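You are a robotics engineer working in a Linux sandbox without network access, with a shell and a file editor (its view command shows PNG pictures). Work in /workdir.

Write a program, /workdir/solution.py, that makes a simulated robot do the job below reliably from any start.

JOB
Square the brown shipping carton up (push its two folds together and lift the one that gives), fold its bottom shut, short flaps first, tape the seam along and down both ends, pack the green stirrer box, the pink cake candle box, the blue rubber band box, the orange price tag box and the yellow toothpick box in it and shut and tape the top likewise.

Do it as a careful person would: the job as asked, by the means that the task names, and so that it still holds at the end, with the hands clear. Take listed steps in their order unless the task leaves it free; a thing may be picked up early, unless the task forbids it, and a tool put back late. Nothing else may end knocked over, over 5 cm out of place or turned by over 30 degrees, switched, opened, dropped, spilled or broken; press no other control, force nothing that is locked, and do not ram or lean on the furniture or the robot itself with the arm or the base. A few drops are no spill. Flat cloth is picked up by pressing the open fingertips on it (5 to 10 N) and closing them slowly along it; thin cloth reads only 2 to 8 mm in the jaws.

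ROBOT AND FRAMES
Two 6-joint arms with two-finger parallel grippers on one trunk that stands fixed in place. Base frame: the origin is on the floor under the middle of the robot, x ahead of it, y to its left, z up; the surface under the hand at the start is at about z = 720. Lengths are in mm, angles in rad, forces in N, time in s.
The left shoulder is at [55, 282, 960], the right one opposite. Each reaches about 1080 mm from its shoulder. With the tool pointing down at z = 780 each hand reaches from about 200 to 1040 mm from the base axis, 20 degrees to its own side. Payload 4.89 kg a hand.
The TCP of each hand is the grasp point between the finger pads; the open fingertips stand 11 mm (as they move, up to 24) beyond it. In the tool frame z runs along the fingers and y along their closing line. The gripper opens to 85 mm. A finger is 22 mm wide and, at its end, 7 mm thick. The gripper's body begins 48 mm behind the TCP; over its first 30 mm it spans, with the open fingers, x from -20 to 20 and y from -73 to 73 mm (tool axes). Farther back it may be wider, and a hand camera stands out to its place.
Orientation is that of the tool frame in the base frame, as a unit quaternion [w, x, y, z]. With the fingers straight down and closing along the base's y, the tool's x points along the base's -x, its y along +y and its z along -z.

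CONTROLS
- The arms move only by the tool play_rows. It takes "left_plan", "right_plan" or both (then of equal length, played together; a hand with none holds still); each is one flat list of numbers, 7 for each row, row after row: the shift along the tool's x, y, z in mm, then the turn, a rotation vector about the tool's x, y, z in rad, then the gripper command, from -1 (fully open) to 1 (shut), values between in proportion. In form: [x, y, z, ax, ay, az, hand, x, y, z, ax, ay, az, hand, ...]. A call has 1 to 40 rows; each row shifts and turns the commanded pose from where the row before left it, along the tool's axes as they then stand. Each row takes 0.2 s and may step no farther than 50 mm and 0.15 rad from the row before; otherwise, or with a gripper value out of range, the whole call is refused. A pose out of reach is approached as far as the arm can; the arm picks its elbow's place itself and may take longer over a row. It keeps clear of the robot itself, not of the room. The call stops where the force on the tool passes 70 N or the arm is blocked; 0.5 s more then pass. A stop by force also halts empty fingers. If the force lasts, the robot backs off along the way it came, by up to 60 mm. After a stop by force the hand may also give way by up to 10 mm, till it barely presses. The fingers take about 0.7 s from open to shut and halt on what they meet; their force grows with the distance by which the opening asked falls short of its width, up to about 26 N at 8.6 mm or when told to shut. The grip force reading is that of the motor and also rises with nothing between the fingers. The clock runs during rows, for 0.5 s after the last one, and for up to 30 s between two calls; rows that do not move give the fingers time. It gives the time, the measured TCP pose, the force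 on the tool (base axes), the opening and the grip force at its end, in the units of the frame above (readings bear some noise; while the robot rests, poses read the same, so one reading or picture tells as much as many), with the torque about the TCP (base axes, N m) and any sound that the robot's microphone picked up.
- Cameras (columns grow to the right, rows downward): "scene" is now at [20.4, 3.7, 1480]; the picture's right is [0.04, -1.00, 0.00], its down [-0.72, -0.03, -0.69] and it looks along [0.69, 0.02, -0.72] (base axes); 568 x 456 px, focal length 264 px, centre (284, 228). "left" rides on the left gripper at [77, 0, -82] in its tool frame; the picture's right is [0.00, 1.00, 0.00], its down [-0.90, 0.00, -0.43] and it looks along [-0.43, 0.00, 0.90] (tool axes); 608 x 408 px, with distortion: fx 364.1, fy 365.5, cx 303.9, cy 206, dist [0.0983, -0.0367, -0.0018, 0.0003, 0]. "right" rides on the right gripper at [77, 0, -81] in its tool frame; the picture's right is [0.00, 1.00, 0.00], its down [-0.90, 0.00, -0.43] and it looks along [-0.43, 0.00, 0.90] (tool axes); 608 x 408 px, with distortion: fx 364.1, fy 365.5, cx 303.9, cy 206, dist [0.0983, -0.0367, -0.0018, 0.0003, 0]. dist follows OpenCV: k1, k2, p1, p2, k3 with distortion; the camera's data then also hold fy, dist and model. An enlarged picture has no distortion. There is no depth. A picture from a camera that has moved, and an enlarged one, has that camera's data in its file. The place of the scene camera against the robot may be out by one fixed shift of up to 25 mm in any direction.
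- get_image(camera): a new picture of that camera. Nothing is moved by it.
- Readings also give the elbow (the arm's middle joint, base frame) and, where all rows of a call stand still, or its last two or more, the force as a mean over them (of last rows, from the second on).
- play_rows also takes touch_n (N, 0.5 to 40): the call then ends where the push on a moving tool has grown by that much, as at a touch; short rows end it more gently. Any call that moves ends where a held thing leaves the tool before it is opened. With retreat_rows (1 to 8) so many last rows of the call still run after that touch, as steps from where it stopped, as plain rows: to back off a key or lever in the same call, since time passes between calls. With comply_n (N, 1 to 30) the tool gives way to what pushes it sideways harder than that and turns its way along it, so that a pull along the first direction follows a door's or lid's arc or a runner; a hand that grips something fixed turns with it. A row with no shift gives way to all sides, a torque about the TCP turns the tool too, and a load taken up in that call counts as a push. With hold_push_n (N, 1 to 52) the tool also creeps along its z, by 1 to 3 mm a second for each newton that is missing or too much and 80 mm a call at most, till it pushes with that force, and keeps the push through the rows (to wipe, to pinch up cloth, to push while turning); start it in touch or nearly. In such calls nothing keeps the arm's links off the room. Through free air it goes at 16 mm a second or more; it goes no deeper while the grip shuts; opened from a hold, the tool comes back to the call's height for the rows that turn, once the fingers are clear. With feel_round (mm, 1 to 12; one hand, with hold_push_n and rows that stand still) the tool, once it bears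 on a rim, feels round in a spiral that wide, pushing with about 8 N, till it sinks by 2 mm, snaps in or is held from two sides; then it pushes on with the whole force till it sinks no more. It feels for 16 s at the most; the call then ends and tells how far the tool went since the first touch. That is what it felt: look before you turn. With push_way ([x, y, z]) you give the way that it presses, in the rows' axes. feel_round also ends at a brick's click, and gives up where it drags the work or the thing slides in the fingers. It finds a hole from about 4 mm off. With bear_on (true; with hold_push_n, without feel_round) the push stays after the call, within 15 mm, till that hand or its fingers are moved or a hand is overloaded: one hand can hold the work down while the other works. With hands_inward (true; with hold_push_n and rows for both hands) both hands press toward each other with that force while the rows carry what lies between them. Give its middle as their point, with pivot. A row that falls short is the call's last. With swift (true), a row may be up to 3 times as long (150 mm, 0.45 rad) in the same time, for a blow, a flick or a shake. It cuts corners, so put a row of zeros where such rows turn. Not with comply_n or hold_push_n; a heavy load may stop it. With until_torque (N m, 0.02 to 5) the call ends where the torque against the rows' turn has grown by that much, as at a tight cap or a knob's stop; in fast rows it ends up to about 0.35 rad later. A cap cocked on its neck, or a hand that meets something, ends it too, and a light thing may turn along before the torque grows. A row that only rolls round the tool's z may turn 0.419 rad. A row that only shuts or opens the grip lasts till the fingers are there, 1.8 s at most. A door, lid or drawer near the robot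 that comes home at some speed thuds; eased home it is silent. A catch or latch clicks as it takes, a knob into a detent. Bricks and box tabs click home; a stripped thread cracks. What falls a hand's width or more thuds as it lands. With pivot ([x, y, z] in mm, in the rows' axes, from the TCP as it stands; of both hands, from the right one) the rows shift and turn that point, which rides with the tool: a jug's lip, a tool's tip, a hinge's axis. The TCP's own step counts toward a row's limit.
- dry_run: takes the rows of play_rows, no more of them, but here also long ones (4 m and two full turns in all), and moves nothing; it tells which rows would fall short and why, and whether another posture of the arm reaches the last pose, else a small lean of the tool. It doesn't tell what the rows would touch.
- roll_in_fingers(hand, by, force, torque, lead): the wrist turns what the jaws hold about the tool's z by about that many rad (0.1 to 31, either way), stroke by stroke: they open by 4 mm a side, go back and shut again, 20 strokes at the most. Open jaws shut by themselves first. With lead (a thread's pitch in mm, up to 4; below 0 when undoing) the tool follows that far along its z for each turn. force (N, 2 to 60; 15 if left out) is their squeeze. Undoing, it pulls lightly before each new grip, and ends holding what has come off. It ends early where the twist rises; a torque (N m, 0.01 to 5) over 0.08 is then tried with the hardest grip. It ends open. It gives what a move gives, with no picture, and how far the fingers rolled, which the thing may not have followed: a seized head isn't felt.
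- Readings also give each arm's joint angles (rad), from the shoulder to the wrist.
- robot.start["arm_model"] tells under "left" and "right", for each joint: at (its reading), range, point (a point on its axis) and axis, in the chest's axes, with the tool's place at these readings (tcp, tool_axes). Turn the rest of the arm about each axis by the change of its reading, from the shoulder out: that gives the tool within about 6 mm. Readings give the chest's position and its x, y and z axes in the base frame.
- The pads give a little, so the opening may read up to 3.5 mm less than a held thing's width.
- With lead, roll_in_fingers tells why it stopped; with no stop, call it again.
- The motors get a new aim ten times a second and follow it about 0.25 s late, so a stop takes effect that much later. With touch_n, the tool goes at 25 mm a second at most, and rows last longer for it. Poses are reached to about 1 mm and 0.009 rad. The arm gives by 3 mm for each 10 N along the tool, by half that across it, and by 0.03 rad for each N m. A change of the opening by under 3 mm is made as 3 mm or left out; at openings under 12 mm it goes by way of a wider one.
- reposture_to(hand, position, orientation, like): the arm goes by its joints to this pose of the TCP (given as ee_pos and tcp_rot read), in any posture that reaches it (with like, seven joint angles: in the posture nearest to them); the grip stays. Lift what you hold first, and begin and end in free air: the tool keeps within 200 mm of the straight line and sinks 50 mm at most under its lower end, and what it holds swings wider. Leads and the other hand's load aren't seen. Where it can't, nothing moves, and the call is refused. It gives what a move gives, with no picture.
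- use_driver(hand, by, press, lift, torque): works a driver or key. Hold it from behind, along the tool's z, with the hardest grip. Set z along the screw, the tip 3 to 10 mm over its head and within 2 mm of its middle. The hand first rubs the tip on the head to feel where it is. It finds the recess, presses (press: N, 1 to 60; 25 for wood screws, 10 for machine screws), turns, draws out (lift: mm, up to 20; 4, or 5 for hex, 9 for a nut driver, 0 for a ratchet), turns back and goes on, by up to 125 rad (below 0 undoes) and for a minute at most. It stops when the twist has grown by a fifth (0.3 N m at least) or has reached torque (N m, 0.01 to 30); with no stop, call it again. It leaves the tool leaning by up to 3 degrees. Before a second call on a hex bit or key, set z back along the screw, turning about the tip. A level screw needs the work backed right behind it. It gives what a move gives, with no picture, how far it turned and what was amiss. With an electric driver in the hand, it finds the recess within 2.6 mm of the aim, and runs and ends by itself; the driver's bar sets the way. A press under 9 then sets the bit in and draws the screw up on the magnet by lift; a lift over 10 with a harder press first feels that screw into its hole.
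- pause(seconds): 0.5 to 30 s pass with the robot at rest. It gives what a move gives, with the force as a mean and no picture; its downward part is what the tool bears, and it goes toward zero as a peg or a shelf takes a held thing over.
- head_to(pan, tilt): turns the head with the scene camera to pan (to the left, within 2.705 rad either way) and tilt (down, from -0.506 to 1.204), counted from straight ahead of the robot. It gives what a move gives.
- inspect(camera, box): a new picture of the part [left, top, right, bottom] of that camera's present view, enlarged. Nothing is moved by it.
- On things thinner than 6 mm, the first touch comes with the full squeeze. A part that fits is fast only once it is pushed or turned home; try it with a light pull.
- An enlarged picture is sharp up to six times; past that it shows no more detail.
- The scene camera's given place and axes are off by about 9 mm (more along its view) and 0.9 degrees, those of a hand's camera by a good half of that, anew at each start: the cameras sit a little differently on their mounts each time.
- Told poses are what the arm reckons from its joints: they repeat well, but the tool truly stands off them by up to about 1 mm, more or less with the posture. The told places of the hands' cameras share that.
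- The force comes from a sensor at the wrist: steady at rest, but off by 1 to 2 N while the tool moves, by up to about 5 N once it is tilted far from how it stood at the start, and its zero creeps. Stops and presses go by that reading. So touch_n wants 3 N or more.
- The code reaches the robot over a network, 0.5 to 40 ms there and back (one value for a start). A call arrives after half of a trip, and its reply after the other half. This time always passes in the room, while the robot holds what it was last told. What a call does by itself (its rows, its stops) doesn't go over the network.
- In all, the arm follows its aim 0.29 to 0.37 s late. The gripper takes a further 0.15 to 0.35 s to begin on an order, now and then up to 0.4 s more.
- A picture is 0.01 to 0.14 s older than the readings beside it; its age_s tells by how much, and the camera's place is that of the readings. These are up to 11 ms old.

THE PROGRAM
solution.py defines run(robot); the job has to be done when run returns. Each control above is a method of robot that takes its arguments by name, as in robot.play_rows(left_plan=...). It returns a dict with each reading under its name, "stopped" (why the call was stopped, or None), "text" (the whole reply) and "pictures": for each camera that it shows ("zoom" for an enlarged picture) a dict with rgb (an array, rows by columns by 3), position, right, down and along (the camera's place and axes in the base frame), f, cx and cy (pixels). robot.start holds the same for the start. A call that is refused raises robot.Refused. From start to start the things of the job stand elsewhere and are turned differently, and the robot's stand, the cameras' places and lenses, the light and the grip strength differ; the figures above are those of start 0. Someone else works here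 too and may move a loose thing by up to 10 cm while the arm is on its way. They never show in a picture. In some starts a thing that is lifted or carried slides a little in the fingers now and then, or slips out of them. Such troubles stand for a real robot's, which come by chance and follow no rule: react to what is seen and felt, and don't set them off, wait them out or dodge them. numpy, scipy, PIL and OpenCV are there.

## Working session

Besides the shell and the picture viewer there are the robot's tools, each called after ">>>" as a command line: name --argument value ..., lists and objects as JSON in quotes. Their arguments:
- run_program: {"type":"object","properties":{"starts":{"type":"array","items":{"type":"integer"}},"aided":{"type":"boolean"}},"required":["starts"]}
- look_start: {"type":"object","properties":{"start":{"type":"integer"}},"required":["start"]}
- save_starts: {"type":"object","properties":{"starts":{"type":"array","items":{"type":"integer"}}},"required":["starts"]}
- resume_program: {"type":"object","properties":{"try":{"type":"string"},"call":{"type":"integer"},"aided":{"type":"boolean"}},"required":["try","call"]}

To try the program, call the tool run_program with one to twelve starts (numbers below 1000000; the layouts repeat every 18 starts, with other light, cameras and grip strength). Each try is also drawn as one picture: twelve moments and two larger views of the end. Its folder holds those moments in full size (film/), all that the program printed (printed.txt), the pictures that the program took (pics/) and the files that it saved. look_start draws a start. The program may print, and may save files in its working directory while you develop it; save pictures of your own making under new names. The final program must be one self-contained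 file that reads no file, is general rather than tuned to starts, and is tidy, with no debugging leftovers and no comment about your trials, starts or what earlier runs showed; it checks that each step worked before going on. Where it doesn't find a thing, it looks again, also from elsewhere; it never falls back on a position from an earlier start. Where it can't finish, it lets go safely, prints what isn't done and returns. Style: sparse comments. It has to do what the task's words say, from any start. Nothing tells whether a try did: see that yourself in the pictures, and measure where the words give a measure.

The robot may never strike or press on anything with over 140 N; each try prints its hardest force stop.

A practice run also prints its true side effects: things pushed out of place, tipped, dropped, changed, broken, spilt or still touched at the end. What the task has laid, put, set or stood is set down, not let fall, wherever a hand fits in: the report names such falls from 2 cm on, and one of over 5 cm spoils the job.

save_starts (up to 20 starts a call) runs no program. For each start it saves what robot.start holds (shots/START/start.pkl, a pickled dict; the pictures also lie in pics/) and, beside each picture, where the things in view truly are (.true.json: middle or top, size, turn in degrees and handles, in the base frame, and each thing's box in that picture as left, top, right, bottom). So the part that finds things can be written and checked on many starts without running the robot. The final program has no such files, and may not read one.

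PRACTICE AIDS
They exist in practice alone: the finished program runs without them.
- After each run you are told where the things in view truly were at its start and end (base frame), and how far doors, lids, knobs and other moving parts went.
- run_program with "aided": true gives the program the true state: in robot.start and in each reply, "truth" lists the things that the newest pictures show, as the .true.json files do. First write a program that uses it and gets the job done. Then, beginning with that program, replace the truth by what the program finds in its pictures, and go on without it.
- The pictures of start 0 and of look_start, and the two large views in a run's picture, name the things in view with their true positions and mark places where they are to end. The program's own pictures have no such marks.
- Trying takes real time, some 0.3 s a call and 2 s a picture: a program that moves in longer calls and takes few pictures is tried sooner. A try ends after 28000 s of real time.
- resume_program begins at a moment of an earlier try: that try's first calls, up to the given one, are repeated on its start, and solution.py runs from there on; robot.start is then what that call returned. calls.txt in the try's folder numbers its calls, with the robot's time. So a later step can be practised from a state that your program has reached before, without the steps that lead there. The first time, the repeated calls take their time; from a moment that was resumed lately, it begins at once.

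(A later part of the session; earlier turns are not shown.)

>>> run_program --starts '[130,149,187,321,302,340,359,360,379,399,423,443]' --aided true

```text
start 130: the program ran to its end; ended at 646 s after 421 calls; force stops 0; side effects: none; picture: runs/032_start130/film.png
truly, at the start (base frame, mm): brown shipping carton middle [849.0, -99.0, 722.0], turned -93.0 degrees; green stirrer box middle [709.0, 123.0, 747.0], turned -94.0 degrees; brown shipping carton inside top [805.0, -96.0, 793.0], turned -93.0 degrees; pink cake candle box middle [794.0, 120.0, 745.0], turned -88.0 degrees; blue rubber band box middle [828.0, -400.0, 749.0], turned -95.0 degrees; orange price tag box middle [875.0, 71.0, 746.0], turned -115.0 degrees; yellow toothpick box middle [739.0, -396.0, 747.0], turned -89.0 degrees; long goods board middle [834.0, 118.0, 730.0], turned -92.0 degrees; brown shipping carton left bottom flap middle [769.0, -59.0, 728.0], turned to 0.0 degrees (shut 90.0, open 0.0); brown shipping carton right bottom flap middle [756.0, -269.0, 724.0], turned to -0.0 degrees (shut 90.0, open 0.0); brown shipping carton front bottom flap middle [763.0, -94.0, 722.0], turned to 0.0 degrees (shut 90.0, open 0.0); brown shipping carton back bottom flap middle [754.0, -234.0, 731.0], turned to 0.0 degrees (shut 90.0, open 0.0); short goods board middle [787.0, -398.0, 726.0], turned -92.0 degrees; brown shipping carton left wall middle [851.0, -64.0, 728.0], turned to 2.0 degrees (shut 90.0, open 0.0); rubber ball middle [959.0, 114.0, 754.0], turned -92.0 degrees
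truly, at the end (base frame, mm): brown shipping carton middle [753.0, -44.0, 772.0], turned -3.0 degrees; green stirrer box middle [802.0, -118.0, 742.0], turned -93.0 degrees; brown shipping carton front top flap middle [751.0, -80.0, 823.0], turned to 90.3 degrees (shut 90.0, open 0.0); long goods board middle [834.0, 118.0, 730.0], turned -92.0 degrees; short goods board middle [787.0, -398.0, 726.0], turned -92.0 degrees; brown shipping carton left top flap middle [681.0, -111.0, 819.0], turned to 90.0 degrees (shut 90.0, open 0.0); red tape gun middle [854.0, -589.0, 749.0], turned -7.0 degrees; brown shipping carton right top flap middle [823.0, -122.0, 819.0], turned to 90.0 degrees (shut 90.0, open 0.0); brown shipping carton back top flap middle [754.0, -153.0, 823.0], turned to 90.1 degrees (shut 90.0, open 0.0); brown shipping carton front bottom flap middle [751.0, -80.0, 722.0], turned to 90.0 degrees (shut 90.0, open 0.0); rubber ball middle [959.0, 114.0, 754.0], turned -92.0 degrees; brown shipping carton left wall middle [646.0, -110.0, 772.0], turned to 87.3 degrees (shut 90.0, open 0.0); brown shipping carton right wall middle [859.0, -122.0, 772.0], turned to 87.3 degrees (shut 90.0, open 0.0); brown shipping carton left bottom flap middle [681.0, -111.0, 725.0], turned to 89.7 degrees (shut 90.0, open 0.0); brown shipping carton back wall middle [752.0, -188.0, 772.0], turned to 92.7 degrees (shut 90.0, open 0.0); shipping carton leaflet middle [1162.0, -298.0, 853.0], turned -99.0 degrees
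truly, parts that move: brown shipping carton left bottom flap turns from 90 (shut) to 0 (open) degrees: 0 at the start, 0 to 92.6 on the way, 89.7 at the end; brown shipping carton right bottom flap turns from 90 (shut) to 0 (open) degrees: -0 at the start, -0 to 90.8 on the way, 89.7 at the end; brown shipping carton front bottom flap turns from 90 (shut) to 0 (open) degrees: 0 at the start, 0 to 90.3 on the way, 90 at the end; brown shipping carton back bottom flap turns from 90 (shut) to 0 (open) degrees: 0 at the start, 0 to 90.4 on the way, 90 at the end; brown shipping carton left wall turns from 90 (shut) to 0 (open) degrees: 2 at the start, 2 to 134.3 on the way, 87.3 at the end; brown shipping carton back wall turns from 90 (shut) to 0 (open) degrees: 178 at the start, 45.7 to 178 on the way, 92.7 at the end; brown shipping carton right top flap turns from 90 (shut) to 0 (open) degrees: -0 at the start, -0 to 91.2 on the way, 90 at the end; brown shipping carton back top flap turns from 90 (shut) to 0 (open) degrees: 0 at the start, -96 to 90.3 on the way, 90.1 at the end
The carton is packed, shut and taped.

start 149: the program ran to its end; ended at 642 s after 437 calls; force stops 0; side effects: none; picture: runs/032_start149/film.png
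truly, at the start (base frame, mm): brown shipping carton middle [754.0, 24.0, 722.0], turned -88.0 degrees; green stirrer box middle [675.0, 222.0, 747.0], turned -92.0 degrees; brown shipping carton inside top [710.0, 22.0, 793.0], turned -88.0 degrees; pink cake candle box middle [760.0, 222.0, 745.0], turned -86.0 degrees; blue rubber band box middle [753.0, -305.0, 749.0], turned -96.0 degrees; orange price tag box middle [842.0, 222.0, 746.0], turned -93.0 degrees; yellow toothpick box middle [663.0, -301.0, 747.0], turned -90.0 degrees; short goods board middle [711.0, -303.0, 726.0], turned -93.0 degrees; red tape gun middle [810.0, -473.0, 749.0], turned 10.0 degrees; brown shipping carton right bottom flap middle [677.0, -154.0, 724.0], turned to -0.0 degrees (shut 90.0, open 0.0); brown shipping carton right wall middle [760.0, -151.0, 724.0], turned to 2.0 degrees (shut 90.0, open 0.0); brown shipping carton back bottom flap middle [672.0, -119.0, 731.0], turned to 0.0 degrees (shut 90.0, open 0.0); brown shipping carton back wall middle [759.0, -116.0, 731.0], turned to 178.0 degrees (shut 90.0, open 0.0); brown shipping carton right top flap middle [842.0, -148.0, 724.0], turned to -0.0 degrees (shut 90.0, open 0.0); brown shipping carton back top flap middle [845.0, -113.0, 731.0], turned to 0.0 degrees (shut 90.0, open 0.0); brown shipping carton left bottom flap middle [671.0, 56.0, 728.0], turned to 0.0 degrees (shut 90.0, open 0.0)
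truly, at the end (base frame, mm): brown shipping carton middle [710.0, 21.0, 772.0], turned -3.0 degrees; brown shipping carton front top flap middle [708.0, -15.0, 823.0], turned to 90.3 degrees (shut 90.0, open 0.0); long goods board middle [800.0, 222.0, 730.0], turned -90.0 degrees; short goods board middle [711.0, -303.0, 726.0], turned -93.0 degrees; brown shipping carton left top flap middle [638.0, -45.0, 819.0], turned to 90.0 degrees (shut 90.0, open 0.0); red tape gun middle [816.0, -489.0, 749.0], turned -6.0 degrees; brown shipping carton right top flap middle [780.0, -57.0, 819.0], turned to 90.0 degrees (shut 90.0, open 0.0); brown shipping carton back top flap middle [711.0, -87.0, 823.0], turned to 90.2 degrees (shut 90.0, open 0.0); brown shipping carton front bottom flap middle [708.0, -15.0, 722.0], turned to 90.0 degrees (shut 90.0, open 0.0); brown shipping carton left wall middle [603.0, -45.0, 772.0], turned to 87.3 degrees (shut 90.0, open 0.0); brown shipping carton right wall middle [816.0, -57.0, 772.0], turned to 87.3 degrees (shut 90.0, open 0.0); rubber ball middle [925.0, 222.0, 754.0], turned -90.0 degrees; brown shipping carton back wall middle [708.0, -123.0, 772.0], turned to 92.7 degrees (shut 90.0, open 0.0); brown shipping carton left bottom flap middle [638.0, -45.0, 725.0], turned to 89.7 degrees (shut 90.0, open 0.0); brown shipping carton back bottom flap middle [711.0, -87.0, 722.0], turned to 90.0 degrees (shut 90.0, open 0.0)
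truly, parts that move: brown shipping carton right bottom flap turns from 90 (shut) to 0 (open) degrees: -0 at the start, -0 to 91.7 on the way, 89.7 at the end; brown shipping carton right wall turns from 90 (shut) to 0 (open) degrees: 2 at the start, 2 to 134.8 on the way, 87.3 at the end; brown shipping carton back bottom flap turns from 90 (shut) to 0 (open) degrees: 0 at the start, 0 to 90.4 on the way, 90 at the end; brown shipping carton back wall turns from 90 (shut) to 0 (open) degrees: 178 at the start, 45.2 to 178 on the way, 92.7 at the end; brown shipping carton right top flap turns from 90 (shut) to 0 (open) degrees: -0 at the start, -0 to 90.5 on the way, 90 at the end; brown shipping carton back top flap turns from 90 (shut) to 0 (open) degrees: 0 at the start, -96.4 to 90.3 on the way, 90.2 at the end; brown shipping carton left bottom flap turns from 90 (shut) to 0 (open) degrees: 0 at the start, 0 to 91.8 on the way, 89.7 at the end; brown shipping carton left wall turns from 90 (shut) to 0 (open) degrees: 2 at the start, 2 to 134.8 on the way, 87.3 at the end
The carton is packed, shut and taped.

start 187: the program ran to its end; ended at 404 s after 283 calls; force stops 0; side effects: none; picture: runs/032_start187/film.png
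truly, at the start (base frame, mm): brown shipping carton middle [780.0, 2.0, 722.0], turned -90.0 degrees; green stirrer box middle [668.0, 237.0, 747.0], turned -95.0 degrees; brown shipping carton inside top [735.0, 2.0, 793.0], turned -90.0 degrees; pink cake candle box middle [753.0, 232.0, 745.0], turned -89.0 degrees; blue rubber band box middle [789.0, -304.0, 749.0], turned -86.0 degrees; orange price tag box middle [826.0, 173.0, 746.0], turned 111.0 degrees; yellow toothpick box middle [699.0, -315.0, 747.0], turned -80.0 degrees; brown shipping carton right bottom flap middle [698.0, -173.0, 724.0], turned to -0.0 degrees (shut 90.0, open 0.0); short goods board middle [747.0, -309.0, 726.0], turned -83.0 degrees; brown shipping carton back bottom flap middle [694.0, -138.0, 731.0], turned to 0.0 degrees (shut 90.0, open 0.0); brown shipping carton back wall middle [780.0, -138.0, 731.0], turned to 178.0 degrees (shut 90.0, open 0.0); long goods board middle [793.0, 229.0, 730.0], turned -93.0 degrees; brown shipping carton back top flap middle [866.0, -138.0, 731.0], turned to 0.0 degrees (shut 90.0, open 0.0); brown shipping carton left bottom flap middle [698.0, 37.0, 728.0], turned to 0.0 degrees (shut 90.0, open 0.0); red tape gun middle [803.0, -489.0, 749.0], turned 9.0 degrees; brown shipping carton front bottom flap middle [694.0, 2.0, 722.0], turned to 0.0 degrees (shut 90.0, open 0.0)
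truly, at the end (base frame, mm): brown shipping carton middle [716.0, 24.0, 841.0], turned -178.0 degrees; green stirrer box middle [668.0, 237.0, 747.0], turned -95.0 degrees; brown shipping carton inside top [718.0, -47.0, 886.0], turned -178.0 degrees; pink cake candle box middle [753.0, 232.0, 745.0], turned -89.0 degrees; blue rubber band box middle [789.0, -304.0, 749.0], turned -86.0 degrees; orange price tag box middle [826.0, 173.0, 746.0], turned 111.0 degrees; yellow toothpick box middle [699.0, -315.0, 747.0], turned -80.0 degrees; brown shipping carton right bottom flap middle [643.0, -51.0, 888.0], turned to 90.0 degrees (shut 90.0, open 0.0); brown shipping carton back bottom flap middle [712.0, -84.0, 892.0], turned to 90.3 degrees (shut 90.0, open 0.0); brown shipping carton front bottom flap middle [717.0, -11.0, 892.0], turned to 90.3 degrees (shut 90.0, open 0.0); brown shipping carton right wall middle [608.0, -51.0, 841.0], turned to 87.2 degrees (shut 90.0, open 0.0); brown shipping carton left bottom flap middle [786.0, -44.0, 888.0], turned to 90.0 degrees (shut 90.0, open 0.0); brown shipping carton back wall middle [714.0, -119.0, 841.0], turned to 92.8 degrees (shut 90.0, open 0.0); short goods board middle [747.0, -309.0, 726.0], turned -83.0 degrees; red tape gun middle [818.0, -504.0, 749.0], turned -6.0 degrees; brown shipping carton left wall middle [821.0, -44.0, 841.0], turned to 87.2 degrees (shut 90.0, open 0.0)
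truly, parts that move: brown shipping carton right bottom flap turns from 90 (shut) to 0 (open) degrees: -0 at the start, -0 to 92.9 on the way, 90 at the end; brown shipping carton back bottom flap turns from 90 (shut) to 0 (open) degrees: 0 at the start, 0 to 90.4 on the way, 90.3 at the end; brown shipping carton back wall turns from 90 (shut) to 0 (open) degrees: 178 at the start, 45 to 178 on the way, 92.8 at the end; brown shipping carton back top flap turns from 90 (shut) to 0 (open) degrees: 0 at the start, -0.2 to 2.8 on the way, 0.6 at the end; brown shipping carton left bottom flap turns from 90 (shut) to 0 (open) degrees: 0 at the start, 0 to 92.8 on the way, 90 at the end; brown shipping carton front bottom flap turns from 90 (shut) to 0 (open) degrees: 0 at the start, -1.5 to 90.3 on the way, 90.3 at the end; brown shipping carton left wall turns from 90 (shut) to 0 (open) degrees: 2 at the start, 2 to 135 on the way, 87.2 at the end; brown shipping carton right wall turns from 90 (shut) to 0 (open) degrees: 2 at the start, 2 to 135 on the way, 87.2 at the end
Stopped, because the tape does not lie along the whole seam. Not done: tape the bottom, turn it over, pack the goods, shut the top, tape the top.

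start 321: the program ran to its end; ended at 639 s after 429 calls; force stops 0; side effects: none; picture: runs/032_start321/film.png
truly, at the start (base frame, mm): brown shipping carton middle [762.0, -97.0, 722.0], turned -96.0 degrees; green stirrer box middle [609.0, 152.0, 747.0], turned -104.0 degrees; brown shipping carton inside top [718.0, -93.0, 793.0], turned -96.0 degrees; pink cake candle box middle [707.0, 113.0, 745.0], turned -88.0 degrees; blue rubber band box middle [745.0, -402.0, 749.0], turned -95.0 degrees; orange price tag box middle [789.0, 110.0, 746.0], turned -95.0 degrees; yellow toothpick box middle [655.0, -398.0, 747.0], turned -89.0 degrees; short goods board middle [703.0, -401.0, 726.0], turned -92.0 degrees; brown shipping carton right bottom flap middle [663.0, -263.0, 724.0], turned to -0.0 degrees (shut 90.0, open 0.0); brown shipping carton back bottom flap middle [662.0, -228.0, 731.0], turned to 0.0 degrees (shut 90.0, open 0.0); brown shipping carton right wall middle [745.0, -272.0, 724.0], turned to 2.0 degrees (shut 90.0, open 0.0); brown shipping carton back wall middle [748.0, -237.0, 731.0], turned to 178.0 degrees (shut 90.0, open 0.0); red tape gun middle [760.0, -573.0, 749.0], turned 10.0 degrees; long goods board middle [747.0, 112.0, 730.0], turned -92.0 degrees; brown shipping carton right top flap middle [827.0, -280.0, 724.0], turned to -0.0 degrees (shut 90.0, open 0.0); brown shipping carton left bottom flap middle [684.0, -54.0, 728.0], turned to 0.0 degrees (shut 90.0, open 0.0)
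truly, at the end (base frame, mm): brown shipping carton middle [692.0, -44.0, 772.0], turned -3.0 degrees; brown shipping carton front top flap middle [690.0, -80.0, 823.0], turned to 90.3 degrees (shut 90.0, open 0.0); long goods board middle [747.0, 112.0, 730.0], turned -92.0 degrees; short goods board middle [703.0, -401.0, 726.0], turned -92.0 degrees; brown shipping carton left top flap middle [620.0, -111.0, 819.0], turned to 90.0 degrees (shut 90.0, open 0.0); brown shipping carton right top flap middle [763.0, -121.0, 819.0], turned to 90.0 degrees (shut 90.0, open 0.0); red tape gun middle [775.0, -588.0, 749.0], turned -6.0 degrees; rubber ball middle [872.0, 107.0, 754.0], turned -92.0 degrees; brown shipping carton back top flap middle [693.0, -152.0, 823.0], turned to 90.2 degrees (shut 90.0, open 0.0); brown shipping carton front bottom flap middle [690.0, -80.0, 722.0], turned to 90.0 degrees (shut 90.0, open 0.0); brown shipping carton left wall middle [585.0, -111.0, 772.0], turned to 87.3 degrees (shut 90.0, open 0.0); brown shipping carton right wall middle [798.0, -121.0, 772.0], turned to 87.3 degrees (shut 90.0, open 0.0); brown shipping carton back wall middle [691.0, -188.0, 772.0], turned to 92.7 degrees (shut 90.0, open 0.0)
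truly, parts that move: brown shipping carton right bottom flap turns from 90 (shut) to 0 (open) degrees: -0 at the start, -0 to 92.5 on the way, 89.7 at the end; brown shipping carton back bottom flap turns from 90 (shut) to 0 (open) degrees: 0 at the start, 0 to 90.4 on the way, 90 at the end; brown shipping carton right wall turns from 90 (shut) to 0 (open) degrees: 2 at the start, 2 to 134.6 on the way, 87.3 at the end; brown shipping carton back wall turns from 90 (shut) to 0 (open) degrees: 178 at the start, 45.4 to 178 on the way, 92.7 at the end; brown shipping carton right top flap turns from 90 (shut) to 0 (open) degrees: -0 at the start, -0 to 90.8 on the way, 90 at the end; brown shipping carton left bottom flap turns from 90 (shut) to 0 (open) degrees: 0 at the start, 0 to 92.7 on the way, 89.7 at the end; brown shipping carton left wall turns from 90 (shut) to 0 (open) degrees: 2 at the start, 2 to 134.6 on the way, 87.3 at the end; brown shipping carton front bottom flap turns from 90 (shut) to 0 (open) degrees: 0 at the start, 0 to 90.3 on the way, 90 at the end
The carton is packed, shut and taped.

start 302: the program ran to its end; ended at 97 s after 54 calls; force stops 0; side effects: none; picture: runs/032_start302/film.png
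truly, at the start (base frame, mm): brown shipping carton middle [769.0, 6.0, 722.0], turned -93.0 degrees; green stirrer box middle [611.0, 241.0, 747.0], turned -76.0 degrees; brown shipping carton inside top [725.0, 9.0, 793.0], turned -93.0 degrees; pink cake candle box middle [710.0, 222.0, 745.0], turned -86.0 degrees; blue rubber band box middle [759.0, -325.0, 749.0], turned -99.0 degrees; orange price tag box middle [792.0, 222.0, 746.0], turned -93.0 degrees; yellow toothpick box middle [670.0, -315.0, 747.0], turned -93.0 degrees; long goods board middle [750.0, 222.0, 730.0], turned -90.0 degrees; short goods board middle [717.0, -320.0, 726.0], turned -96.0 degrees; red tape gun middle [748.0, -485.0, 749.0], turned 8.0 degrees; rubber ball middle [875.0, 222.0, 754.0], turned -90.0 degrees; brown shipping carton right bottom flap middle [677.0, -164.0, 724.0], turned to -0.0 degrees (shut 90.0, open 0.0); brown shipping carton back bottom flap middle [675.0, -129.0, 731.0], turned to 0.0 degrees (shut 90.0, open 0.0); brown shipping carton left bottom flap middle [689.0, 46.0, 728.0], turned to 0.0 degrees (shut 90.0, open 0.0); brown shipping carton right wall middle [759.0, -169.0, 724.0], turned to 2.0 degrees (shut 90.0, open 0.0); brown shipping carton back wall middle [761.0, -134.0, 731.0], turned to 178.0 degrees (shut 90.0, open 0.0)
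truly, at the end (base frame, mm): brown shipping carton middle [769.0, 6.0, 722.0], turned -93.0 degrees; green stirrer box middle [611.0, 241.0, 747.0], turned -76.0 degrees; brown shipping carton inside top [725.0, 9.0, 793.0], turned -93.0 degrees; pink cake candle box middle [710.0, 222.0, 745.0], turned -86.0 degrees; blue rubber band box middle [759.0, -325.0, 749.0], turned -99.0 degrees; orange price tag box middle [792.0, 222.0, 746.0], turned -93.0 degrees; yellow toothpick box middle [670.0, -315.0, 747.0], turned -93.0 degrees; red tape gun middle [748.0, -485.0, 749.0], turned 8.0 degrees; rubber ball middle [875.0, 222.0, 754.0], turned -90.0 degrees; long goods board middle [750.0, 222.0, 730.0], turned -90.0 degrees; short goods board middle [717.0, -320.0, 726.0], turned -96.0 degrees; brown shipping carton right wall middle [759.0, -169.0, 724.0], turned to 2.0 degrees (shut 90.0, open 0.0); brown shipping carton right bottom flap middle [677.0, -164.0, 724.0], turned to -0.0 degrees (shut 90.0, open 0.0); brown shipping carton left wall middle [771.0, 41.0, 728.0], turned to 2.0 degrees (shut 90.0, open 0.0); brown shipping carton right top flap middle [842.0, -173.0, 724.0], turned to -0.0 degrees (shut 90.0, open 0.0); brown shipping carton left bottom flap middle [689.0, 46.0, 728.0], turned to 0.0 degrees (shut 90.0, open 0.0)
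truly, parts that move: brown shipping carton right bottom flap turns from 90 (shut) to 0 (open) degrees: -0 at the start, -0 to -0 on the way, -0 at the end; brown shipping carton back bottom flap turns from 90 (shut) to 0 (open) degrees: 0 at the start, 0 to 0 on the way, 0 at the end; brown shipping carton left bottom flap turns from 90 (shut) to 0 (open) degrees: 0 at the start, 0 to 0 on the way, 0 at the end; brown shipping carton right wall turns from 90 (shut) to 0 (open) degrees: 2 at the start, 2 to 2 on the way, 2 at the end; brown shipping carton back wall turns from 90 (shut) to 0 (open) degrees: 178 at the start, 178 to 178 on the way, 178 at the end; brown shipping carton left wall turns from 90 (shut) to 0 (open) degrees: 2 at the start, 2 to 2 on the way, 2 at the end; brown shipping carton front bottom flap turns from 90 (shut) to 0 (open) degrees: 0 at the start, 0 to 0 on the way, 0 at the end; brown shipping carton right top flap turns from 90 (shut) to 0 (open) degrees: -0 at the start, -0 to -0 on the way, -0 at the end
Stopped, because the goods boards and the table edge were not found. Not done: find the things, square the carton up, stand it bottom up, shut the bottom, tape the bottom, turn it over, pack the goods, shut the top, tape the top.

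start 340: the program ran to its end; ended at 661 s after 426 calls; force stops 0; side effects: none; picture: runs/032_start340/film.png
truly, at the start (base frame, mm): brown shipping carton middle [793.0, -46.0, 722.0], turned -89.0 degrees; green stirrer box middle [662.0, 178.0, 747.0], turned -94.0 degrees; brown shipping carton inside top [749.0, -47.0, 793.0], turned -89.0 degrees; pink cake candle box middle [747.0, 176.0, 745.0], turned -88.0 degrees; blue rubber band box middle [764.0, -378.0, 749.0], turned -95.0 degrees; orange price tag box middle [829.0, 174.0, 746.0], turned -95.0 degrees; yellow toothpick box middle [674.0, -376.0, 747.0], turned -89.0 degrees; short goods board middle [722.0, -377.0, 726.0], turned -92.0 degrees; brown shipping carton right bottom flap middle [714.0, -223.0, 724.0], turned to -0.0 degrees (shut 90.0, open 0.0); brown shipping carton right wall middle [796.0, -222.0, 724.0], turned to 2.0 degrees (shut 90.0, open 0.0); brown shipping carton back bottom flap middle [709.0, -188.0, 731.0], turned to 0.0 degrees (shut 90.0, open 0.0); brown shipping carton back wall middle [796.0, -186.0, 731.0], turned to 178.0 degrees (shut 90.0, open 0.0); red tape gun middle [804.0, -539.0, 749.0], turned 10.0 degrees; brown shipping carton right top flap middle [879.0, -220.0, 724.0], turned to -0.0 degrees (shut 90.0, open 0.0); brown shipping carton back top flap middle [882.0, -185.0, 731.0], turned to 0.0 degrees (shut 90.0, open 0.0); long goods board middle [787.0, 175.0, 730.0], turned -92.0 degrees
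truly, at the end (base frame, mm): brown shipping carton middle [709.0, -39.0, 772.0], turned -3.0 degrees; brown shipping carton front top flap middle [707.0, -74.0, 823.0], turned to 90.3 degrees (shut 90.0, open 0.0); short goods board middle [722.0, -377.0, 726.0], turned -92.0 degrees; long goods board middle [787.0, 175.0, 730.0], turned -92.0 degrees; brown shipping carton left top flap middle [638.0, -106.0, 819.0], turned to 89.9 degrees (shut 90.0, open 0.0); red tape gun middle [813.0, -555.0, 749.0], turned -6.0 degrees; brown shipping carton right top flap middle [780.0, -115.0, 819.0], turned to 89.9 degrees (shut 90.0, open 0.0); brown shipping carton back top flap middle [710.0, -147.0, 823.0], turned to 90.2 degrees (shut 90.0, open 0.0); brown shipping carton front bottom flap middle [707.0, -74.0, 722.0], turned to 90.0 degrees (shut 90.0, open 0.0); brown shipping carton left wall middle [602.0, -106.0, 772.0], turned to 87.3 degrees (shut 90.0, open 0.0); rubber ball middle [912.0, 171.0, 754.0], turned -92.0 degrees; brown shipping carton right wall middle [816.0, -115.0, 772.0], turned to 87.3 degrees (shut 90.0, open 0.0); brown shipping carton left bottom flap middle [638.0, -106.0, 725.0], turned to 89.7 degrees (shut 90.0, open 0.0); brown shipping carton back wall middle [709.0, -182.0, 772.0], turned to 92.7 degrees (shut 90.0, open 0.0); brown shipping carton back bottom flap middle [710.0, -147.0, 722.0], turned to 90.0 degrees (shut 90.0, open 0.0); shipping carton leaflet middle [1078.0, -177.0, 853.0], turned -106.0 degrees
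truly, parts that move: brown shipping carton right bottom flap turns from 90 (shut) to 0 (open) degrees: -0 at the start, -0 to 91.7 on the way, 89.7 at the end; brown shipping carton right wall turns from 90 (shut) to 0 (open) degrees: 2 at the start, 2 to 134 on the way, 87.3 at the end; brown shipping carton back bottom flap turns from 90 (shut) to 0 (open) degrees: 0 at the start, 0 to 90.4 on the way, 90 at the end; brown shipping carton back wall turns from 90 (shut) to 0 (open) degrees: 178 at the start, 46 to 178 on the way, 92.7 at the end; brown shipping carton right top flap turns from 90 (shut) to 0 (open) degrees: -0 at the start, -0 to 90.4 on the way, 89.9 at the end; brown shipping carton back top flap turns from 90 (shut) to 0 (open) degrees: 0 at the start, -93.6 to 90.3 on the way, 90.2 at the end; brown shipping carton left bottom flap turns from 90 (shut) to 0 (open) degrees: 0 at the start, 0 to 92.2 on the way, 89.7 at the end; brown shipping carton left wall turns from 90 (shut) to 0 (open) degrees: 2 at the start, 2 to 134 on the way, 87.3 at the end
The carton is packed, shut and taped.

start 359: the program ran to its end; ended at 629 s after 416 calls; force stops 0; side effects: none; picture: runs/032_start359/film.png
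truly, at the start (base frame, mm): brown shipping carton middle [769.0, -8.0, 722.0], turned -84.0 degrees; green stirrer box middle [673.0, 216.0, 747.0], turned -90.0 degrees; brown shipping carton inside top [725.0, -12.0, 793.0], turned -84.0 degrees; pink cake candle box middle [758.0, 218.0, 745.0], turned -84.0 degrees; blue rubber band box middle [805.0, -317.0, 749.0], turned -92.0 degrees; orange price tag box middle [840.0, 221.0, 746.0], turned -91.0 degrees; yellow toothpick box middle [715.0, -319.0, 747.0], turned -86.0 degrees; short goods board middle [763.0, -318.0, 726.0], turned -89.0 degrees; brown shipping carton right bottom flap middle [706.0, -190.0, 724.0], turned to -0.0 degrees (shut 90.0, open 0.0); brown shipping carton back bottom flap middle [698.0, -156.0, 731.0], turned to 0.0 degrees (shut 90.0, open 0.0); brown shipping carton right wall middle [788.0, -182.0, 724.0], turned to 2.0 degrees (shut 90.0, open 0.0); brown shipping carton back wall middle [784.0, -147.0, 731.0], turned to 178.0 degrees (shut 90.0, open 0.0); long goods board middle [798.0, 220.0, 730.0], turned -88.0 degrees; red tape gun middle [808.0, -483.0, 749.0], turned 11.0 degrees; brown shipping carton right top flap middle [870.0, -173.0, 724.0], turned to -0.0 degrees (shut 90.0, open 0.0); rubber ball middle [923.0, 224.0, 754.0], turned -88.0 degrees
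truly, at the end (base frame, mm): brown shipping carton middle [707.0, 13.0, 772.0], turned -4.0 degrees; green stirrer box middle [755.0, -61.0, 742.0], turned -94.0 degrees; brown shipping carton front top flap middle [704.0, -22.0, 823.0], turned to 90.3 degrees (shut 90.0, open 0.0); short goods board middle [763.0, -318.0, 726.0], turned -89.0 degrees; brown shipping carton left top flap middle [634.0, -52.0, 819.0], turned to 90.0 degrees (shut 90.0, open 0.0); long goods board middle [798.0, 220.0, 730.0], turned -88.0 degrees; red tape gun middle [815.0, -498.0, 749.0], turned -5.0 degrees; brown shipping carton right top flap middle [776.0, -65.0, 819.0], turned to 90.0 degrees (shut 90.0, open 0.0); brown shipping carton back top flap middle [705.0, -95.0, 823.0], turned to 90.2 degrees (shut 90.0, open 0.0); brown shipping carton front bottom flap middle [704.0, -22.0, 722.0], turned to 90.0 degrees (shut 90.0, open 0.0); brown shipping carton left wall middle [598.0, -51.0, 772.0], turned to 87.3 degrees (shut 90.0, open 0.0); brown shipping carton right wall middle [811.0, -66.0, 772.0], turned to 87.3 degrees (shut 90.0, open 0.0); rubber ball middle [923.0, 224.0, 754.0], turned -88.0 degrees; brown shipping carton left bottom flap middle [634.0, -52.0, 725.0], turned to 89.7 degrees (shut 90.0, open 0.0); brown shipping carton back wall middle [703.0, -130.0, 772.0], turned to 92.7 degrees (shut 90.0, open 0.0); brown shipping carton back bottom flap middle [705.0, -95.0, 722.0], turned to 90.0 degrees (shut 90.0, open 0.0)
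truly, parts that move: brown shipping carton right bottom flap turns from 90 (shut) to 0 (open) degrees: -0 at the start, -0 to 92.6 on the way, 89.7 at the end; brown shipping carton back bottom flap turns from 90 (shut) to 0 (open) degrees: 0 at the start, 0 to 90.4 on the way, 90 at the end; brown shipping carton right wall turns from 90 (shut) to 0 (open) degrees: 2 at the start, 2 to 134 on the way, 87.3 at the end; brown shipping carton back wall turns from 90 (shut) to 0 (open) degrees: 178 at the start, 46 to 178 on the way, 92.7 at the end; brown shipping carton right top flap turns from 90 (shut) to 0 (open) degrees: -0 at the start, -0 to 90 on the way, 90 at the end; brown shipping carton left wall turns from 90 (shut) to 0 (open) degrees: 2 at the start, 2 to 134 on the way, 87.3 at the end; brown shipping carton left top flap turns from 90 (shut) to 0 (open) degrees: 0 at the start, 0 to 90 on the way, 90 at the end; brown shipping carton left bottom flap turns from 90 (shut) to 0 (open) degrees: 0 at the start, 0 to 92.3 on the way, 89.7 at the end
The carton is packed, shut and taped.

start 360: the program ran to its end; ended at 614 s after 418 calls; force stops 0; side effects: none; picture: runs/032_start360/film.png
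truly, at the start (base frame, mm): brown shipping carton middle [739.0, 10.0, 722.0], turned -96.0 degrees; green stirrer box middle [625.0, 222.0, 747.0], turned -92.0 degrees; brown shipping carton inside top [695.0, 14.0, 793.0], turned -96.0 degrees; pink cake candle box middle [710.0, 222.0, 745.0], turned -86.0 degrees; blue rubber band box middle [755.0, -306.0, 749.0], turned -96.0 degrees; orange price tag box middle [792.0, 222.0, 746.0], turned -93.0 degrees; yellow toothpick box middle [665.0, -302.0, 747.0], turned -90.0 degrees; long goods board middle [750.0, 222.0, 730.0], turned -90.0 degrees; short goods board middle [713.0, -304.0, 726.0], turned -93.0 degrees; rubber ball middle [875.0, 222.0, 754.0], turned -90.0 degrees; brown shipping carton right bottom flap middle [640.0, -156.0, 724.0], turned to -0.0 degrees (shut 90.0, open 0.0); brown shipping carton right wall middle [722.0, -165.0, 724.0], turned to 2.0 degrees (shut 90.0, open 0.0); brown shipping carton left bottom flap middle [661.0, 53.0, 728.0], turned to 0.0 degrees (shut 90.0, open 0.0); red tape gun middle [758.0, -478.0, 749.0], turned 8.0 degrees; brown shipping carton back bottom flap middle [640.0, -121.0, 731.0], turned to 0.0 degrees (shut 90.0, open 0.0); brown shipping carton back wall middle [726.0, -129.0, 731.0], turned to 178.0 degrees (shut 90.0, open 0.0)
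truly, at the end (base frame, mm): brown shipping carton middle [697.0, 21.0, 772.0], turned -4.0 degrees; brown shipping carton front top flap middle [695.0, -15.0, 823.0], turned to 90.3 degrees (shut 90.0, open 0.0); long goods board middle [750.0, 222.0, 730.0], turned -90.0 degrees; short goods board middle [713.0, -304.0, 726.0], turned -93.0 degrees; brown shipping carton left top flap middle [625.0, -45.0, 819.0], turned to 90.0 degrees (shut 90.0, open 0.0); red tape gun middle [764.0, -493.0, 749.0], turned -7.0 degrees; brown shipping carton right top flap middle [767.0, -57.0, 819.0], turned to 90.0 degrees (shut 90.0, open 0.0); rubber ball middle [875.0, 222.0, 754.0], turned -90.0 degrees; brown shipping carton back top flap middle [697.0, -87.0, 823.0], turned to 90.2 degrees (shut 90.0, open 0.0); brown shipping carton left wall middle [589.0, -44.0, 772.0], turned to 87.3 degrees (shut 90.0, open 0.0); brown shipping carton right wall middle [803.0, -58.0, 772.0], turned to 87.3 degrees (shut 90.0, open 0.0); brown shipping carton back wall middle [695.0, -123.0, 772.0], turned to 92.7 degrees (shut 90.0, open 0.0); brown shipping carton back bottom flap middle [697.0, -87.0, 722.0], turned to 90.0 degrees (shut 90.0, open 0.0); shipping carton leaflet middle [1066.0, -131.0, 853.0], turned -103.0 degrees
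truly, parts that move: brown shipping carton right bottom flap turns from 90 (shut) to 0 (open) degrees: -0 at the start, -0 to 92 on the way, 89.7 at the end; brown shipping carton right wall turns from 90 (shut) to 0 (open) degrees: 2 at the start, 2 to 135 on the way, 87.3 at the end; brown shipping carton left bottom flap turns from 90 (shut) to 0 (open) degrees: 0 at the start, 0 to 91.9 on the way, 89.7 at the end; brown shipping carton back bottom flap turns from 90 (shut) to 0 (open) degrees: 0 at the start, 0 to 90.4 on the way, 90 at the end; brown shipping carton back wall turns from 90 (shut) to 0 (open) degrees: 178 at the start, 45 to 178 on the way, 92.7 at the end; brown shipping carton left wall turns from 90 (shut) to 0 (open) degrees: 2 at the start, 2 to 135 on the way, 87.3 at the end; brown shipping carton front bottom flap turns from 90 (shut) to 0 (open) degrees: 0 at the start, 0 to 90.3 on the way, 90 at the end; brown shipping carton back top flap turns from 90 (shut) to 0 (open) degrees: 0 at the start, -95.8 to 90.3 on the way, 90.2 at the end
The carton is packed, shut and taped.

start 379: the program ran to its end; ended at 632 s after 430 calls; force stops 0; side effects: none; picture: runs/032_start379/film.png
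truly, at the start (base frame, mm): brown shipping carton middle [808.0, -48.0, 722.0], turned -91.0 degrees; green stirrer box middle [722.0, 189.0, 747.0], turned -95.0 degrees; brown shipping carton inside top [764.0, -47.0, 793.0], turned -91.0 degrees; pink cake candle box middle [807.0, 184.0, 745.0], turned -89.0 degrees; blue rubber band box middle [836.0, -373.0, 749.0], turned -100.0 degrees; orange price tag box middle [950.0, 115.0, 746.0], turned 2.0 degrees; yellow toothpick box middle [747.0, -362.0, 747.0], turned -94.0 degrees; long goods board middle [846.0, 181.0, 730.0], turned -93.0 degrees; short goods board middle [795.0, -368.0, 726.0], turned -97.0 degrees; brown shipping carton right bottom flap middle [723.0, -222.0, 724.0], turned to -0.0 degrees (shut 90.0, open 0.0); brown shipping carton back bottom flap middle [719.0, -186.0, 731.0], turned to 0.0 degrees (shut 90.0, open 0.0); brown shipping carton right wall middle [805.0, -223.0, 724.0], turned to 2.0 degrees (shut 90.0, open 0.0); brown shipping carton back wall middle [806.0, -188.0, 731.0], turned to 178.0 degrees (shut 90.0, open 0.0); rubber ball middle [971.0, 174.0, 754.0], turned -93.0 degrees; red tape gun middle [843.0, -517.0, 749.0], turned 3.0 degrees; brown shipping carton left bottom flap middle [727.0, -11.0, 728.0], turned to 0.0 degrees (shut 90.0, open 0.0)
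truly, at the end (base frame, mm): brown shipping carton middle [744.0, -23.0, 772.0], turned -4.0 degrees; green stirrer box middle [791.0, -91.0, 745.0], turned -94.0 degrees; brown shipping carton front top flap middle [742.0, -56.0, 824.0], turned to 90.3 degrees (shut 90.0, open 0.0); short goods board middle [795.0, -368.0, 726.0], turned -97.0 degrees; brown shipping carton left top flap middle [672.0, -87.0, 822.0], turned to 90.0 degrees (shut 90.0, open 0.0); long goods board middle [846.0, 181.0, 730.0], turned -93.0 degrees; brown shipping carton right top flap middle [813.0, -99.0, 822.0], turned to 90.0 degrees (shut 90.0, open 0.0); red tape gun middle [848.0, -526.0, 749.0], turned -7.0 degrees; brown shipping carton back top flap middle [743.0, -129.0, 828.0], turned to 90.2 degrees (shut 90.0, open 0.0); brown shipping carton front bottom flap middle [741.0, -61.0, 722.0], turned to 87.4 degrees (shut 90.0, open 0.0); brown shipping carton left wall middle [636.0, -88.0, 776.0], turned to 87.3 degrees (shut 90.0, open 0.0); brown shipping carton back wall middle [741.0, -167.0, 779.0], turned to 92.7 degrees (shut 90.0, open 0.0); brown shipping carton right wall middle [849.0, -102.0, 776.0], turned to 87.3 degrees (shut 90.0, open 0.0); rubber ball middle [971.0, 174.0, 754.0], turned -93.0 degrees; brown shipping carton back bottom flap middle [743.0, -133.0, 725.0], turned to 87.4 degrees (shut 90.0, open 0.0); shipping carton leaflet middle [1162.0, -248.0, 853.0], turned -86.0 degrees
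truly, parts that move: brown shipping carton right bottom flap turns from 90 (shut) to 0 (open) degrees: -0 at the start, -0 to 92.9 on the way, 89.6 at the end; brown shipping carton back bottom flap turns from 90 (shut) to 0 (open) degrees: 0 at the start, 0 to 90.4 on the way, 87.4 at the end; brown shipping carton right wall turns from 90 (shut) to 0 (open) degrees: 2 at the start, 2 to 135 on the way, 87.3 at the end; brown shipping carton back wall turns from 90 (shut) to 0 (open) degrees: 178 at the start, 45 to 178 on the way, 92.7 at the end; brown shipping carton left bottom flap turns from 90 (shut) to 0 (open) degrees: 0 at the start, 0 to 92.4 on the way, 89.6 at the end; brown shipping carton left wall turns from 90 (shut) to 0 (open) degrees: 2 at the start, 2 to 135 on the way, 87.3 at the end; brown shipping carton front bottom flap turns from 90 (shut) to 0 (open) degrees: 0 at the start, -1.5 to 90 on the way, 87.4 at the end; brown shipping carton left top flap turns from 90 (shut) to 0 (open) degrees: 0 at the start, 0 to 93.9 on the way, 90 at the end
The carton is packed, shut and taped.

start 399: the program ran to its end; ended at 637 s after 428 calls; force stops 0; side effects: none; picture: runs/032_start399/film.png
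truly, at the start (base frame, mm): brown shipping carton middle [736.0, 7.0, 722.0], turned -92.0 degrees; green stirrer box middle [618.0, 225.0, 747.0], turned -96.0 degrees; brown shipping carton inside top [691.0, 8.0, 793.0], turned -92.0 degrees; pink cake candle box middle [702.0, 219.0, 745.0], turned -90.0 degrees; blue rubber band box middle [711.0, -306.0, 749.0], turned -87.0 degrees; orange price tag box middle [809.0, 297.0, 744.0], turned -56.0 degrees; yellow toothpick box middle [622.0, -316.0, 747.0], turned -81.0 degrees; long goods board middle [742.0, 217.0, 730.0], turned -94.0 degrees; brown shipping carton back bottom flap middle [645.0, -131.0, 731.0], turned to 0.0 degrees (shut 90.0, open 0.0); brown shipping carton left bottom flap middle [654.0, 44.0, 728.0], turned to 0.0 degrees (shut 90.0, open 0.0); short goods board middle [670.0, -311.0, 726.0], turned -84.0 degrees; brown shipping carton back wall middle [731.0, -133.0, 731.0], turned to 178.0 degrees (shut 90.0, open 0.0); brown shipping carton front bottom flap middle [649.0, 9.0, 722.0], turned to 0.0 degrees (shut 90.0, open 0.0); brown shipping carton left wall middle [737.0, 42.0, 728.0], turned to 2.0 degrees (shut 90.0, open 0.0); rubber ball middle [867.0, 208.0, 754.0], turned -94.0 degrees; brown shipping carton back top flap middle [818.0, -136.0, 731.0], turned to 0.0 degrees (shut 90.0, open 0.0)
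truly, at the end (base frame, mm): brown shipping carton middle [694.0, 14.0, 772.0], turned -5.0 degrees; brown shipping carton front top flap middle [691.0, -21.0, 823.0], turned to 90.3 degrees (shut 90.0, open 0.0); long goods board middle [742.0, 217.0, 730.0], turned -94.0 degrees; short goods board middle [670.0, -311.0, 726.0], turned -84.0 degrees; brown shipping carton left top flap middle [620.0, -50.0, 819.0], turned to 90.0 degrees (shut 90.0, open 0.0); red tape gun middle [759.0, -490.0, 749.0], turned -5.0 degrees; brown shipping carton right top flap middle [762.0, -65.0, 819.0], turned to 90.0 degrees (shut 90.0, open 0.0); rubber ball middle [867.0, 208.0, 754.0], turned -94.0 degrees; brown shipping carton back top flap middle [691.0, -94.0, 823.0], turned to 90.2 degrees (shut 90.0, open 0.0); brown shipping carton left wall middle [585.0, -49.0, 772.0], turned to 87.3 degrees (shut 90.0, open 0.0); brown shipping carton back wall middle [688.0, -129.0, 772.0], turned to 92.7 degrees (shut 90.0, open 0.0); brown shipping carton right wall middle [798.0, -66.0, 772.0], turned to 87.3 degrees (shut 90.0, open 0.0); brown shipping carton back bottom flap middle [691.0, -94.0, 722.0], turned to 90.0 degrees (shut 90.0, open 0.0); shipping carton leaflet middle [1063.0, -200.0, 853.0], turned -97.0 degrees
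truly, parts that move: brown shipping carton back bottom flap turns from 90 (shut) to 0 (open) degrees: 0 at the start, 0 to 90.4 on the way, 90 at the end; brown shipping carton left bottom flap turns from 90 (shut) to 0 (open) degrees: 0 at the start, 0 to 92.3 on the way, 89.7 at the end; brown shipping carton back wall turns from 90 (shut) to 0 (open) degrees: 178 at the start, 45.6 to 178 on the way, 92.7 at the end; brown shipping carton front bottom flap turns from 90 (shut) to 0 (open) degrees: 0 at the start, 0 to 90.3 on the way, 90 at the end; brown shipping carton left wall turns from 90 (shut) to 0 (open) degrees: 2 at the start, 2 to 134.4 on the way, 87.3 at the end; brown shipping carton back top flap turns from 90 (shut) to 0 (open) degrees: 0 at the start, -95.5 to 90.3 on the way, 90.2 at the end; brown shipping carton right bottom flap turns from 90 (shut) to 0 (open) degrees: -0 at the start, -0 to 92.8 on the way, 89.7 at the end; brown shipping carton right wall turns from 90 (shut) to 0 (open) degrees: 2 at the start, 2 to 134.4 on the way, 87.3 at the end
The carton is packed, shut and taped.

start 423: the program ran to its end; ended at 654 s after 429 calls; force stops 0; side effects: none; picture: runs/032_start423/film.png
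truly, at the start (base frame, mm): brown shipping carton middle [774.0, 13.0, 722.0], turned -83.0 degrees; green stirrer box middle [713.0, 224.0, 747.0], turned -96.0 degrees; brown shipping carton inside top [730.0, 7.0, 793.0], turned -83.0 degrees; pink cake candle box middle [810.0, 222.0, 745.0], turned -86.0 degrees; blue rubber band box middle [827.0, -320.0, 749.0], turned -97.0 degrees; orange price tag box middle [897.0, 172.0, 746.0], turned 52.0 degrees; yellow toothpick box middle [737.0, -314.0, 747.0], turned -91.0 degrees; short goods board middle [785.0, -317.0, 726.0], turned -94.0 degrees; brown shipping carton right bottom flap middle [715.0, -171.0, 724.0], turned to -0.0 degrees (shut 90.0, open 0.0); brown shipping carton back bottom flap middle [706.0, -137.0, 731.0], turned to 0.0 degrees (shut 90.0, open 0.0); brown shipping carton back wall middle [792.0, -126.0, 731.0], turned to 178.0 degrees (shut 90.0, open 0.0); long goods board middle [850.0, 222.0, 730.0], turned -90.0 degrees; brown shipping carton back top flap middle [878.0, -115.0, 731.0], turned to 0.0 degrees (shut 90.0, open 0.0); red tape gun middle [860.0, -490.0, 749.0], turned 15.0 degrees; brown shipping carton front bottom flap middle [689.0, 2.0, 722.0], turned to 0.0 degrees (shut 90.0, open 0.0); rubber ball middle [975.0, 222.0, 754.0], turned -90.0 degrees
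truly, at the end (base frame, mm): brown shipping carton middle [756.0, 16.0, 772.0], turned -4.0 degrees; brown shipping carton front top flap middle [753.0, -20.0, 823.0], turned to 90.3 degrees (shut 90.0, open 0.0); short goods board middle [785.0, -317.0, 726.0], turned -94.0 degrees; long goods board middle [850.0, 222.0, 730.0], turned -90.0 degrees; brown shipping carton left top flap middle [683.0, -50.0, 819.0], turned to 90.0 degrees (shut 90.0, open 0.0); red tape gun middle [867.0, -509.0, 749.0], turned 2.0 degrees; brown shipping carton right top flap middle [825.0, -62.0, 819.0], turned to 90.0 degrees (shut 90.0, open 0.0); brown shipping carton back top flap middle [755.0, -92.0, 823.0], turned to 90.2 degrees (shut 90.0, open 0.0); brown shipping carton front bottom flap middle [753.0, -20.0, 722.0], turned to 90.0 degrees (shut 90.0, open 0.0); brown shipping carton left wall middle [647.0, -49.0, 772.0], turned to 87.3 degrees (shut 90.0, open 0.0); brown shipping carton right wall middle [861.0, -63.0, 772.0], turned to 87.3 degrees (shut 90.0, open 0.0); rubber ball middle [975.0, 222.0, 754.0], turned -90.0 degrees; brown shipping carton left bottom flap middle [683.0, -50.0, 725.0], turned to 89.7 degrees (shut 90.0, open 0.0); brown shipping carton back wall middle [752.0, -128.0, 772.0], turned to 92.7 degrees (shut 90.0, open 0.0); brown shipping carton back bottom flap middle [755.0, -92.0, 722.0], turned to 90.0 degrees (shut 90.0, open 0.0)
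truly, parts that move: brown shipping carton right bottom flap turns from 90 (shut) to 0 (open) degrees: -0 at the start, -0 to 91.1 on the way, 89.7 at the end; brown shipping carton back bottom flap turns from 90 (shut) to 0 (open) degrees: 0 at the start, 0 to 90.4 on the way, 90 at the end; brown shipping carton back wall turns from 90 (shut) to 0 (open) degrees: 178 at the start, 45.1 to 178 on the way, 92.7 at the end; brown shipping carton back top flap turns from 90 (shut) to 0 (open) degrees: 0 at the start, -95 to 90.3 on the way, 90.2 at the end; brown shipping carton front bottom flap turns from 90 (shut) to 0 (open) degrees: 0 at the start, 0 to 90.3 on the way, 90 at the end; brown shipping carton left wall turns from 90 (shut) to 0 (open) degrees: 2 at the start, 2 to 134.9 on the way, 87.3 at the end; brown shipping carton left bottom flap turns from 90 (shut) to 0 (open) degrees: 0 at the start, 0 to 92.7 on the way, 89.7 at the end; brown shipping carton left top flap turns from 90 (shut) to 0 (open) degrees: 0 at the start, 0 to 90 on the way, 90 at the end
The carton is packed, shut and taped.

start 443: the program ran to its end; ended at 608 s after 417 calls; force stops 0; side effects: none; picture: runs/032_start443/film.png
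truly, at the start (base frame, mm): brown shipping carton middle [780.0, 2.0, 722.0], turned -90.0 degrees; green stirrer box middle [672.0, 233.0, 747.0], turned -99.0 degrees; brown shipping carton inside top [735.0, 2.0, 793.0], turned -90.0 degrees; pink cake candle box middle [756.0, 223.0, 745.0], turned -93.0 degrees; blue rubber band box middle [810.0, -313.0, 749.0], turned -100.0 degrees; orange price tag box middle [861.0, 296.0, 744.0], turned -93.0 degrees; yellow toothpick box middle [721.0, -302.0, 747.0], turned -94.0 degrees; long goods board middle [796.0, 218.0, 730.0], turned -97.0 degrees; rubber ball middle [920.0, 204.0, 754.0], turned -97.0 degrees; brown shipping carton right bottom flap middle [698.0, -173.0, 724.0], turned to -0.0 degrees (shut 90.0, open 0.0); short goods board middle [768.0, -308.0, 726.0], turned -97.0 degrees; brown shipping carton back bottom flap middle [694.0, -138.0, 731.0], turned to 0.0 degrees (shut 90.0, open 0.0); brown shipping carton right wall middle [780.0, -173.0, 724.0], turned to 2.0 degrees (shut 90.0, open 0.0); brown shipping carton left bottom flap middle [698.0, 37.0, 728.0], turned to 0.0 degrees (shut 90.0, open 0.0); brown shipping carton back wall middle [780.0, -138.0, 731.0], turned to 178.0 degrees (shut 90.0, open 0.0); brown shipping carton left wall middle [780.0, 37.0, 728.0], turned to 2.0 degrees (shut 90.0, open 0.0)
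truly, at the end (base frame, mm): brown shipping carton middle [705.0, 15.0, 772.0], turned -2.0 degrees; brown shipping carton front top flap middle [703.0, -21.0, 823.0], turned to 90.3 degrees (shut 90.0, open 0.0); short goods board middle [768.0, -308.0, 726.0], turned -97.0 degrees; long goods board middle [796.0, 218.0, 730.0], turned -97.0 degrees; brown shipping carton left top flap middle [634.0, -53.0, 819.0], turned to 90.0 degrees (shut 90.0, open 0.0); red tape gun middle [816.0, -493.0, 749.0], turned -5.0 degrees; brown shipping carton right top flap middle [776.0, -61.0, 819.0], turned to 90.0 degrees (shut 90.0, open 0.0); brown shipping carton back top flap middle [707.0, -93.0, 823.0], turned to 90.2 degrees (shut 90.0, open 0.0); brown shipping carton front bottom flap middle [703.0, -21.0, 722.0], turned to 90.0 degrees (shut 90.0, open 0.0); brown shipping carton left wall middle [598.0, -53.0, 772.0], turned to 87.3 degrees (shut 90.0, open 0.0); brown shipping carton right wall middle [812.0, -61.0, 772.0], turned to 87.3 degrees (shut 90.0, open 0.0); rubber ball middle [920.0, 204.0, 754.0], turned -97.0 degrees; brown shipping carton back wall middle [705.0, -129.0, 772.0], turned to 92.7 degrees (shut 90.0, open 0.0)
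truly, parts that move: brown shipping carton right bottom flap turns from 90 (shut) to 0 (open) degrees: -0 at the start, -0 to 91.6 on the way, 89.7 at the end; brown shipping carton back bottom flap turns from 90 (shut) to 0 (open) degrees: 0 at the start, 0 to 90.4 on the way, 90 at the end; brown shipping carton right wall turns from 90 (shut) to 0 (open) degrees: 2 at the start, 2 to 134.4 on the way, 87.3 at the end; brown shipping carton left bottom flap turns from 90 (shut) to 0 (open) degrees: 0 at the start, 0 to 91.5 on the way, 89.7 at the end; brown shipping carton back wall turns from 90 (shut) to 0 (open) degrees: 178 at the start, 45.6 to 178 on the way, 92.7 at the end; brown shipping carton left wall turns from 90 (shut) to 0 (open) degrees: 2 at the start, 2 to 134.4 on the way, 87.3 at the end; brown shipping carton front bottom flap turns from 90 (shut) to 0 (open) degrees: 0 at the start, 0 to 90.3 on the way, 90 at the end; brown shipping carton back top flap turns from 90 (shut) to 0 (open) degrees: 0 at the start, -94.3 to 90.3 on the way, 90.2 at the end
The carton is packed, shut and taped.
```

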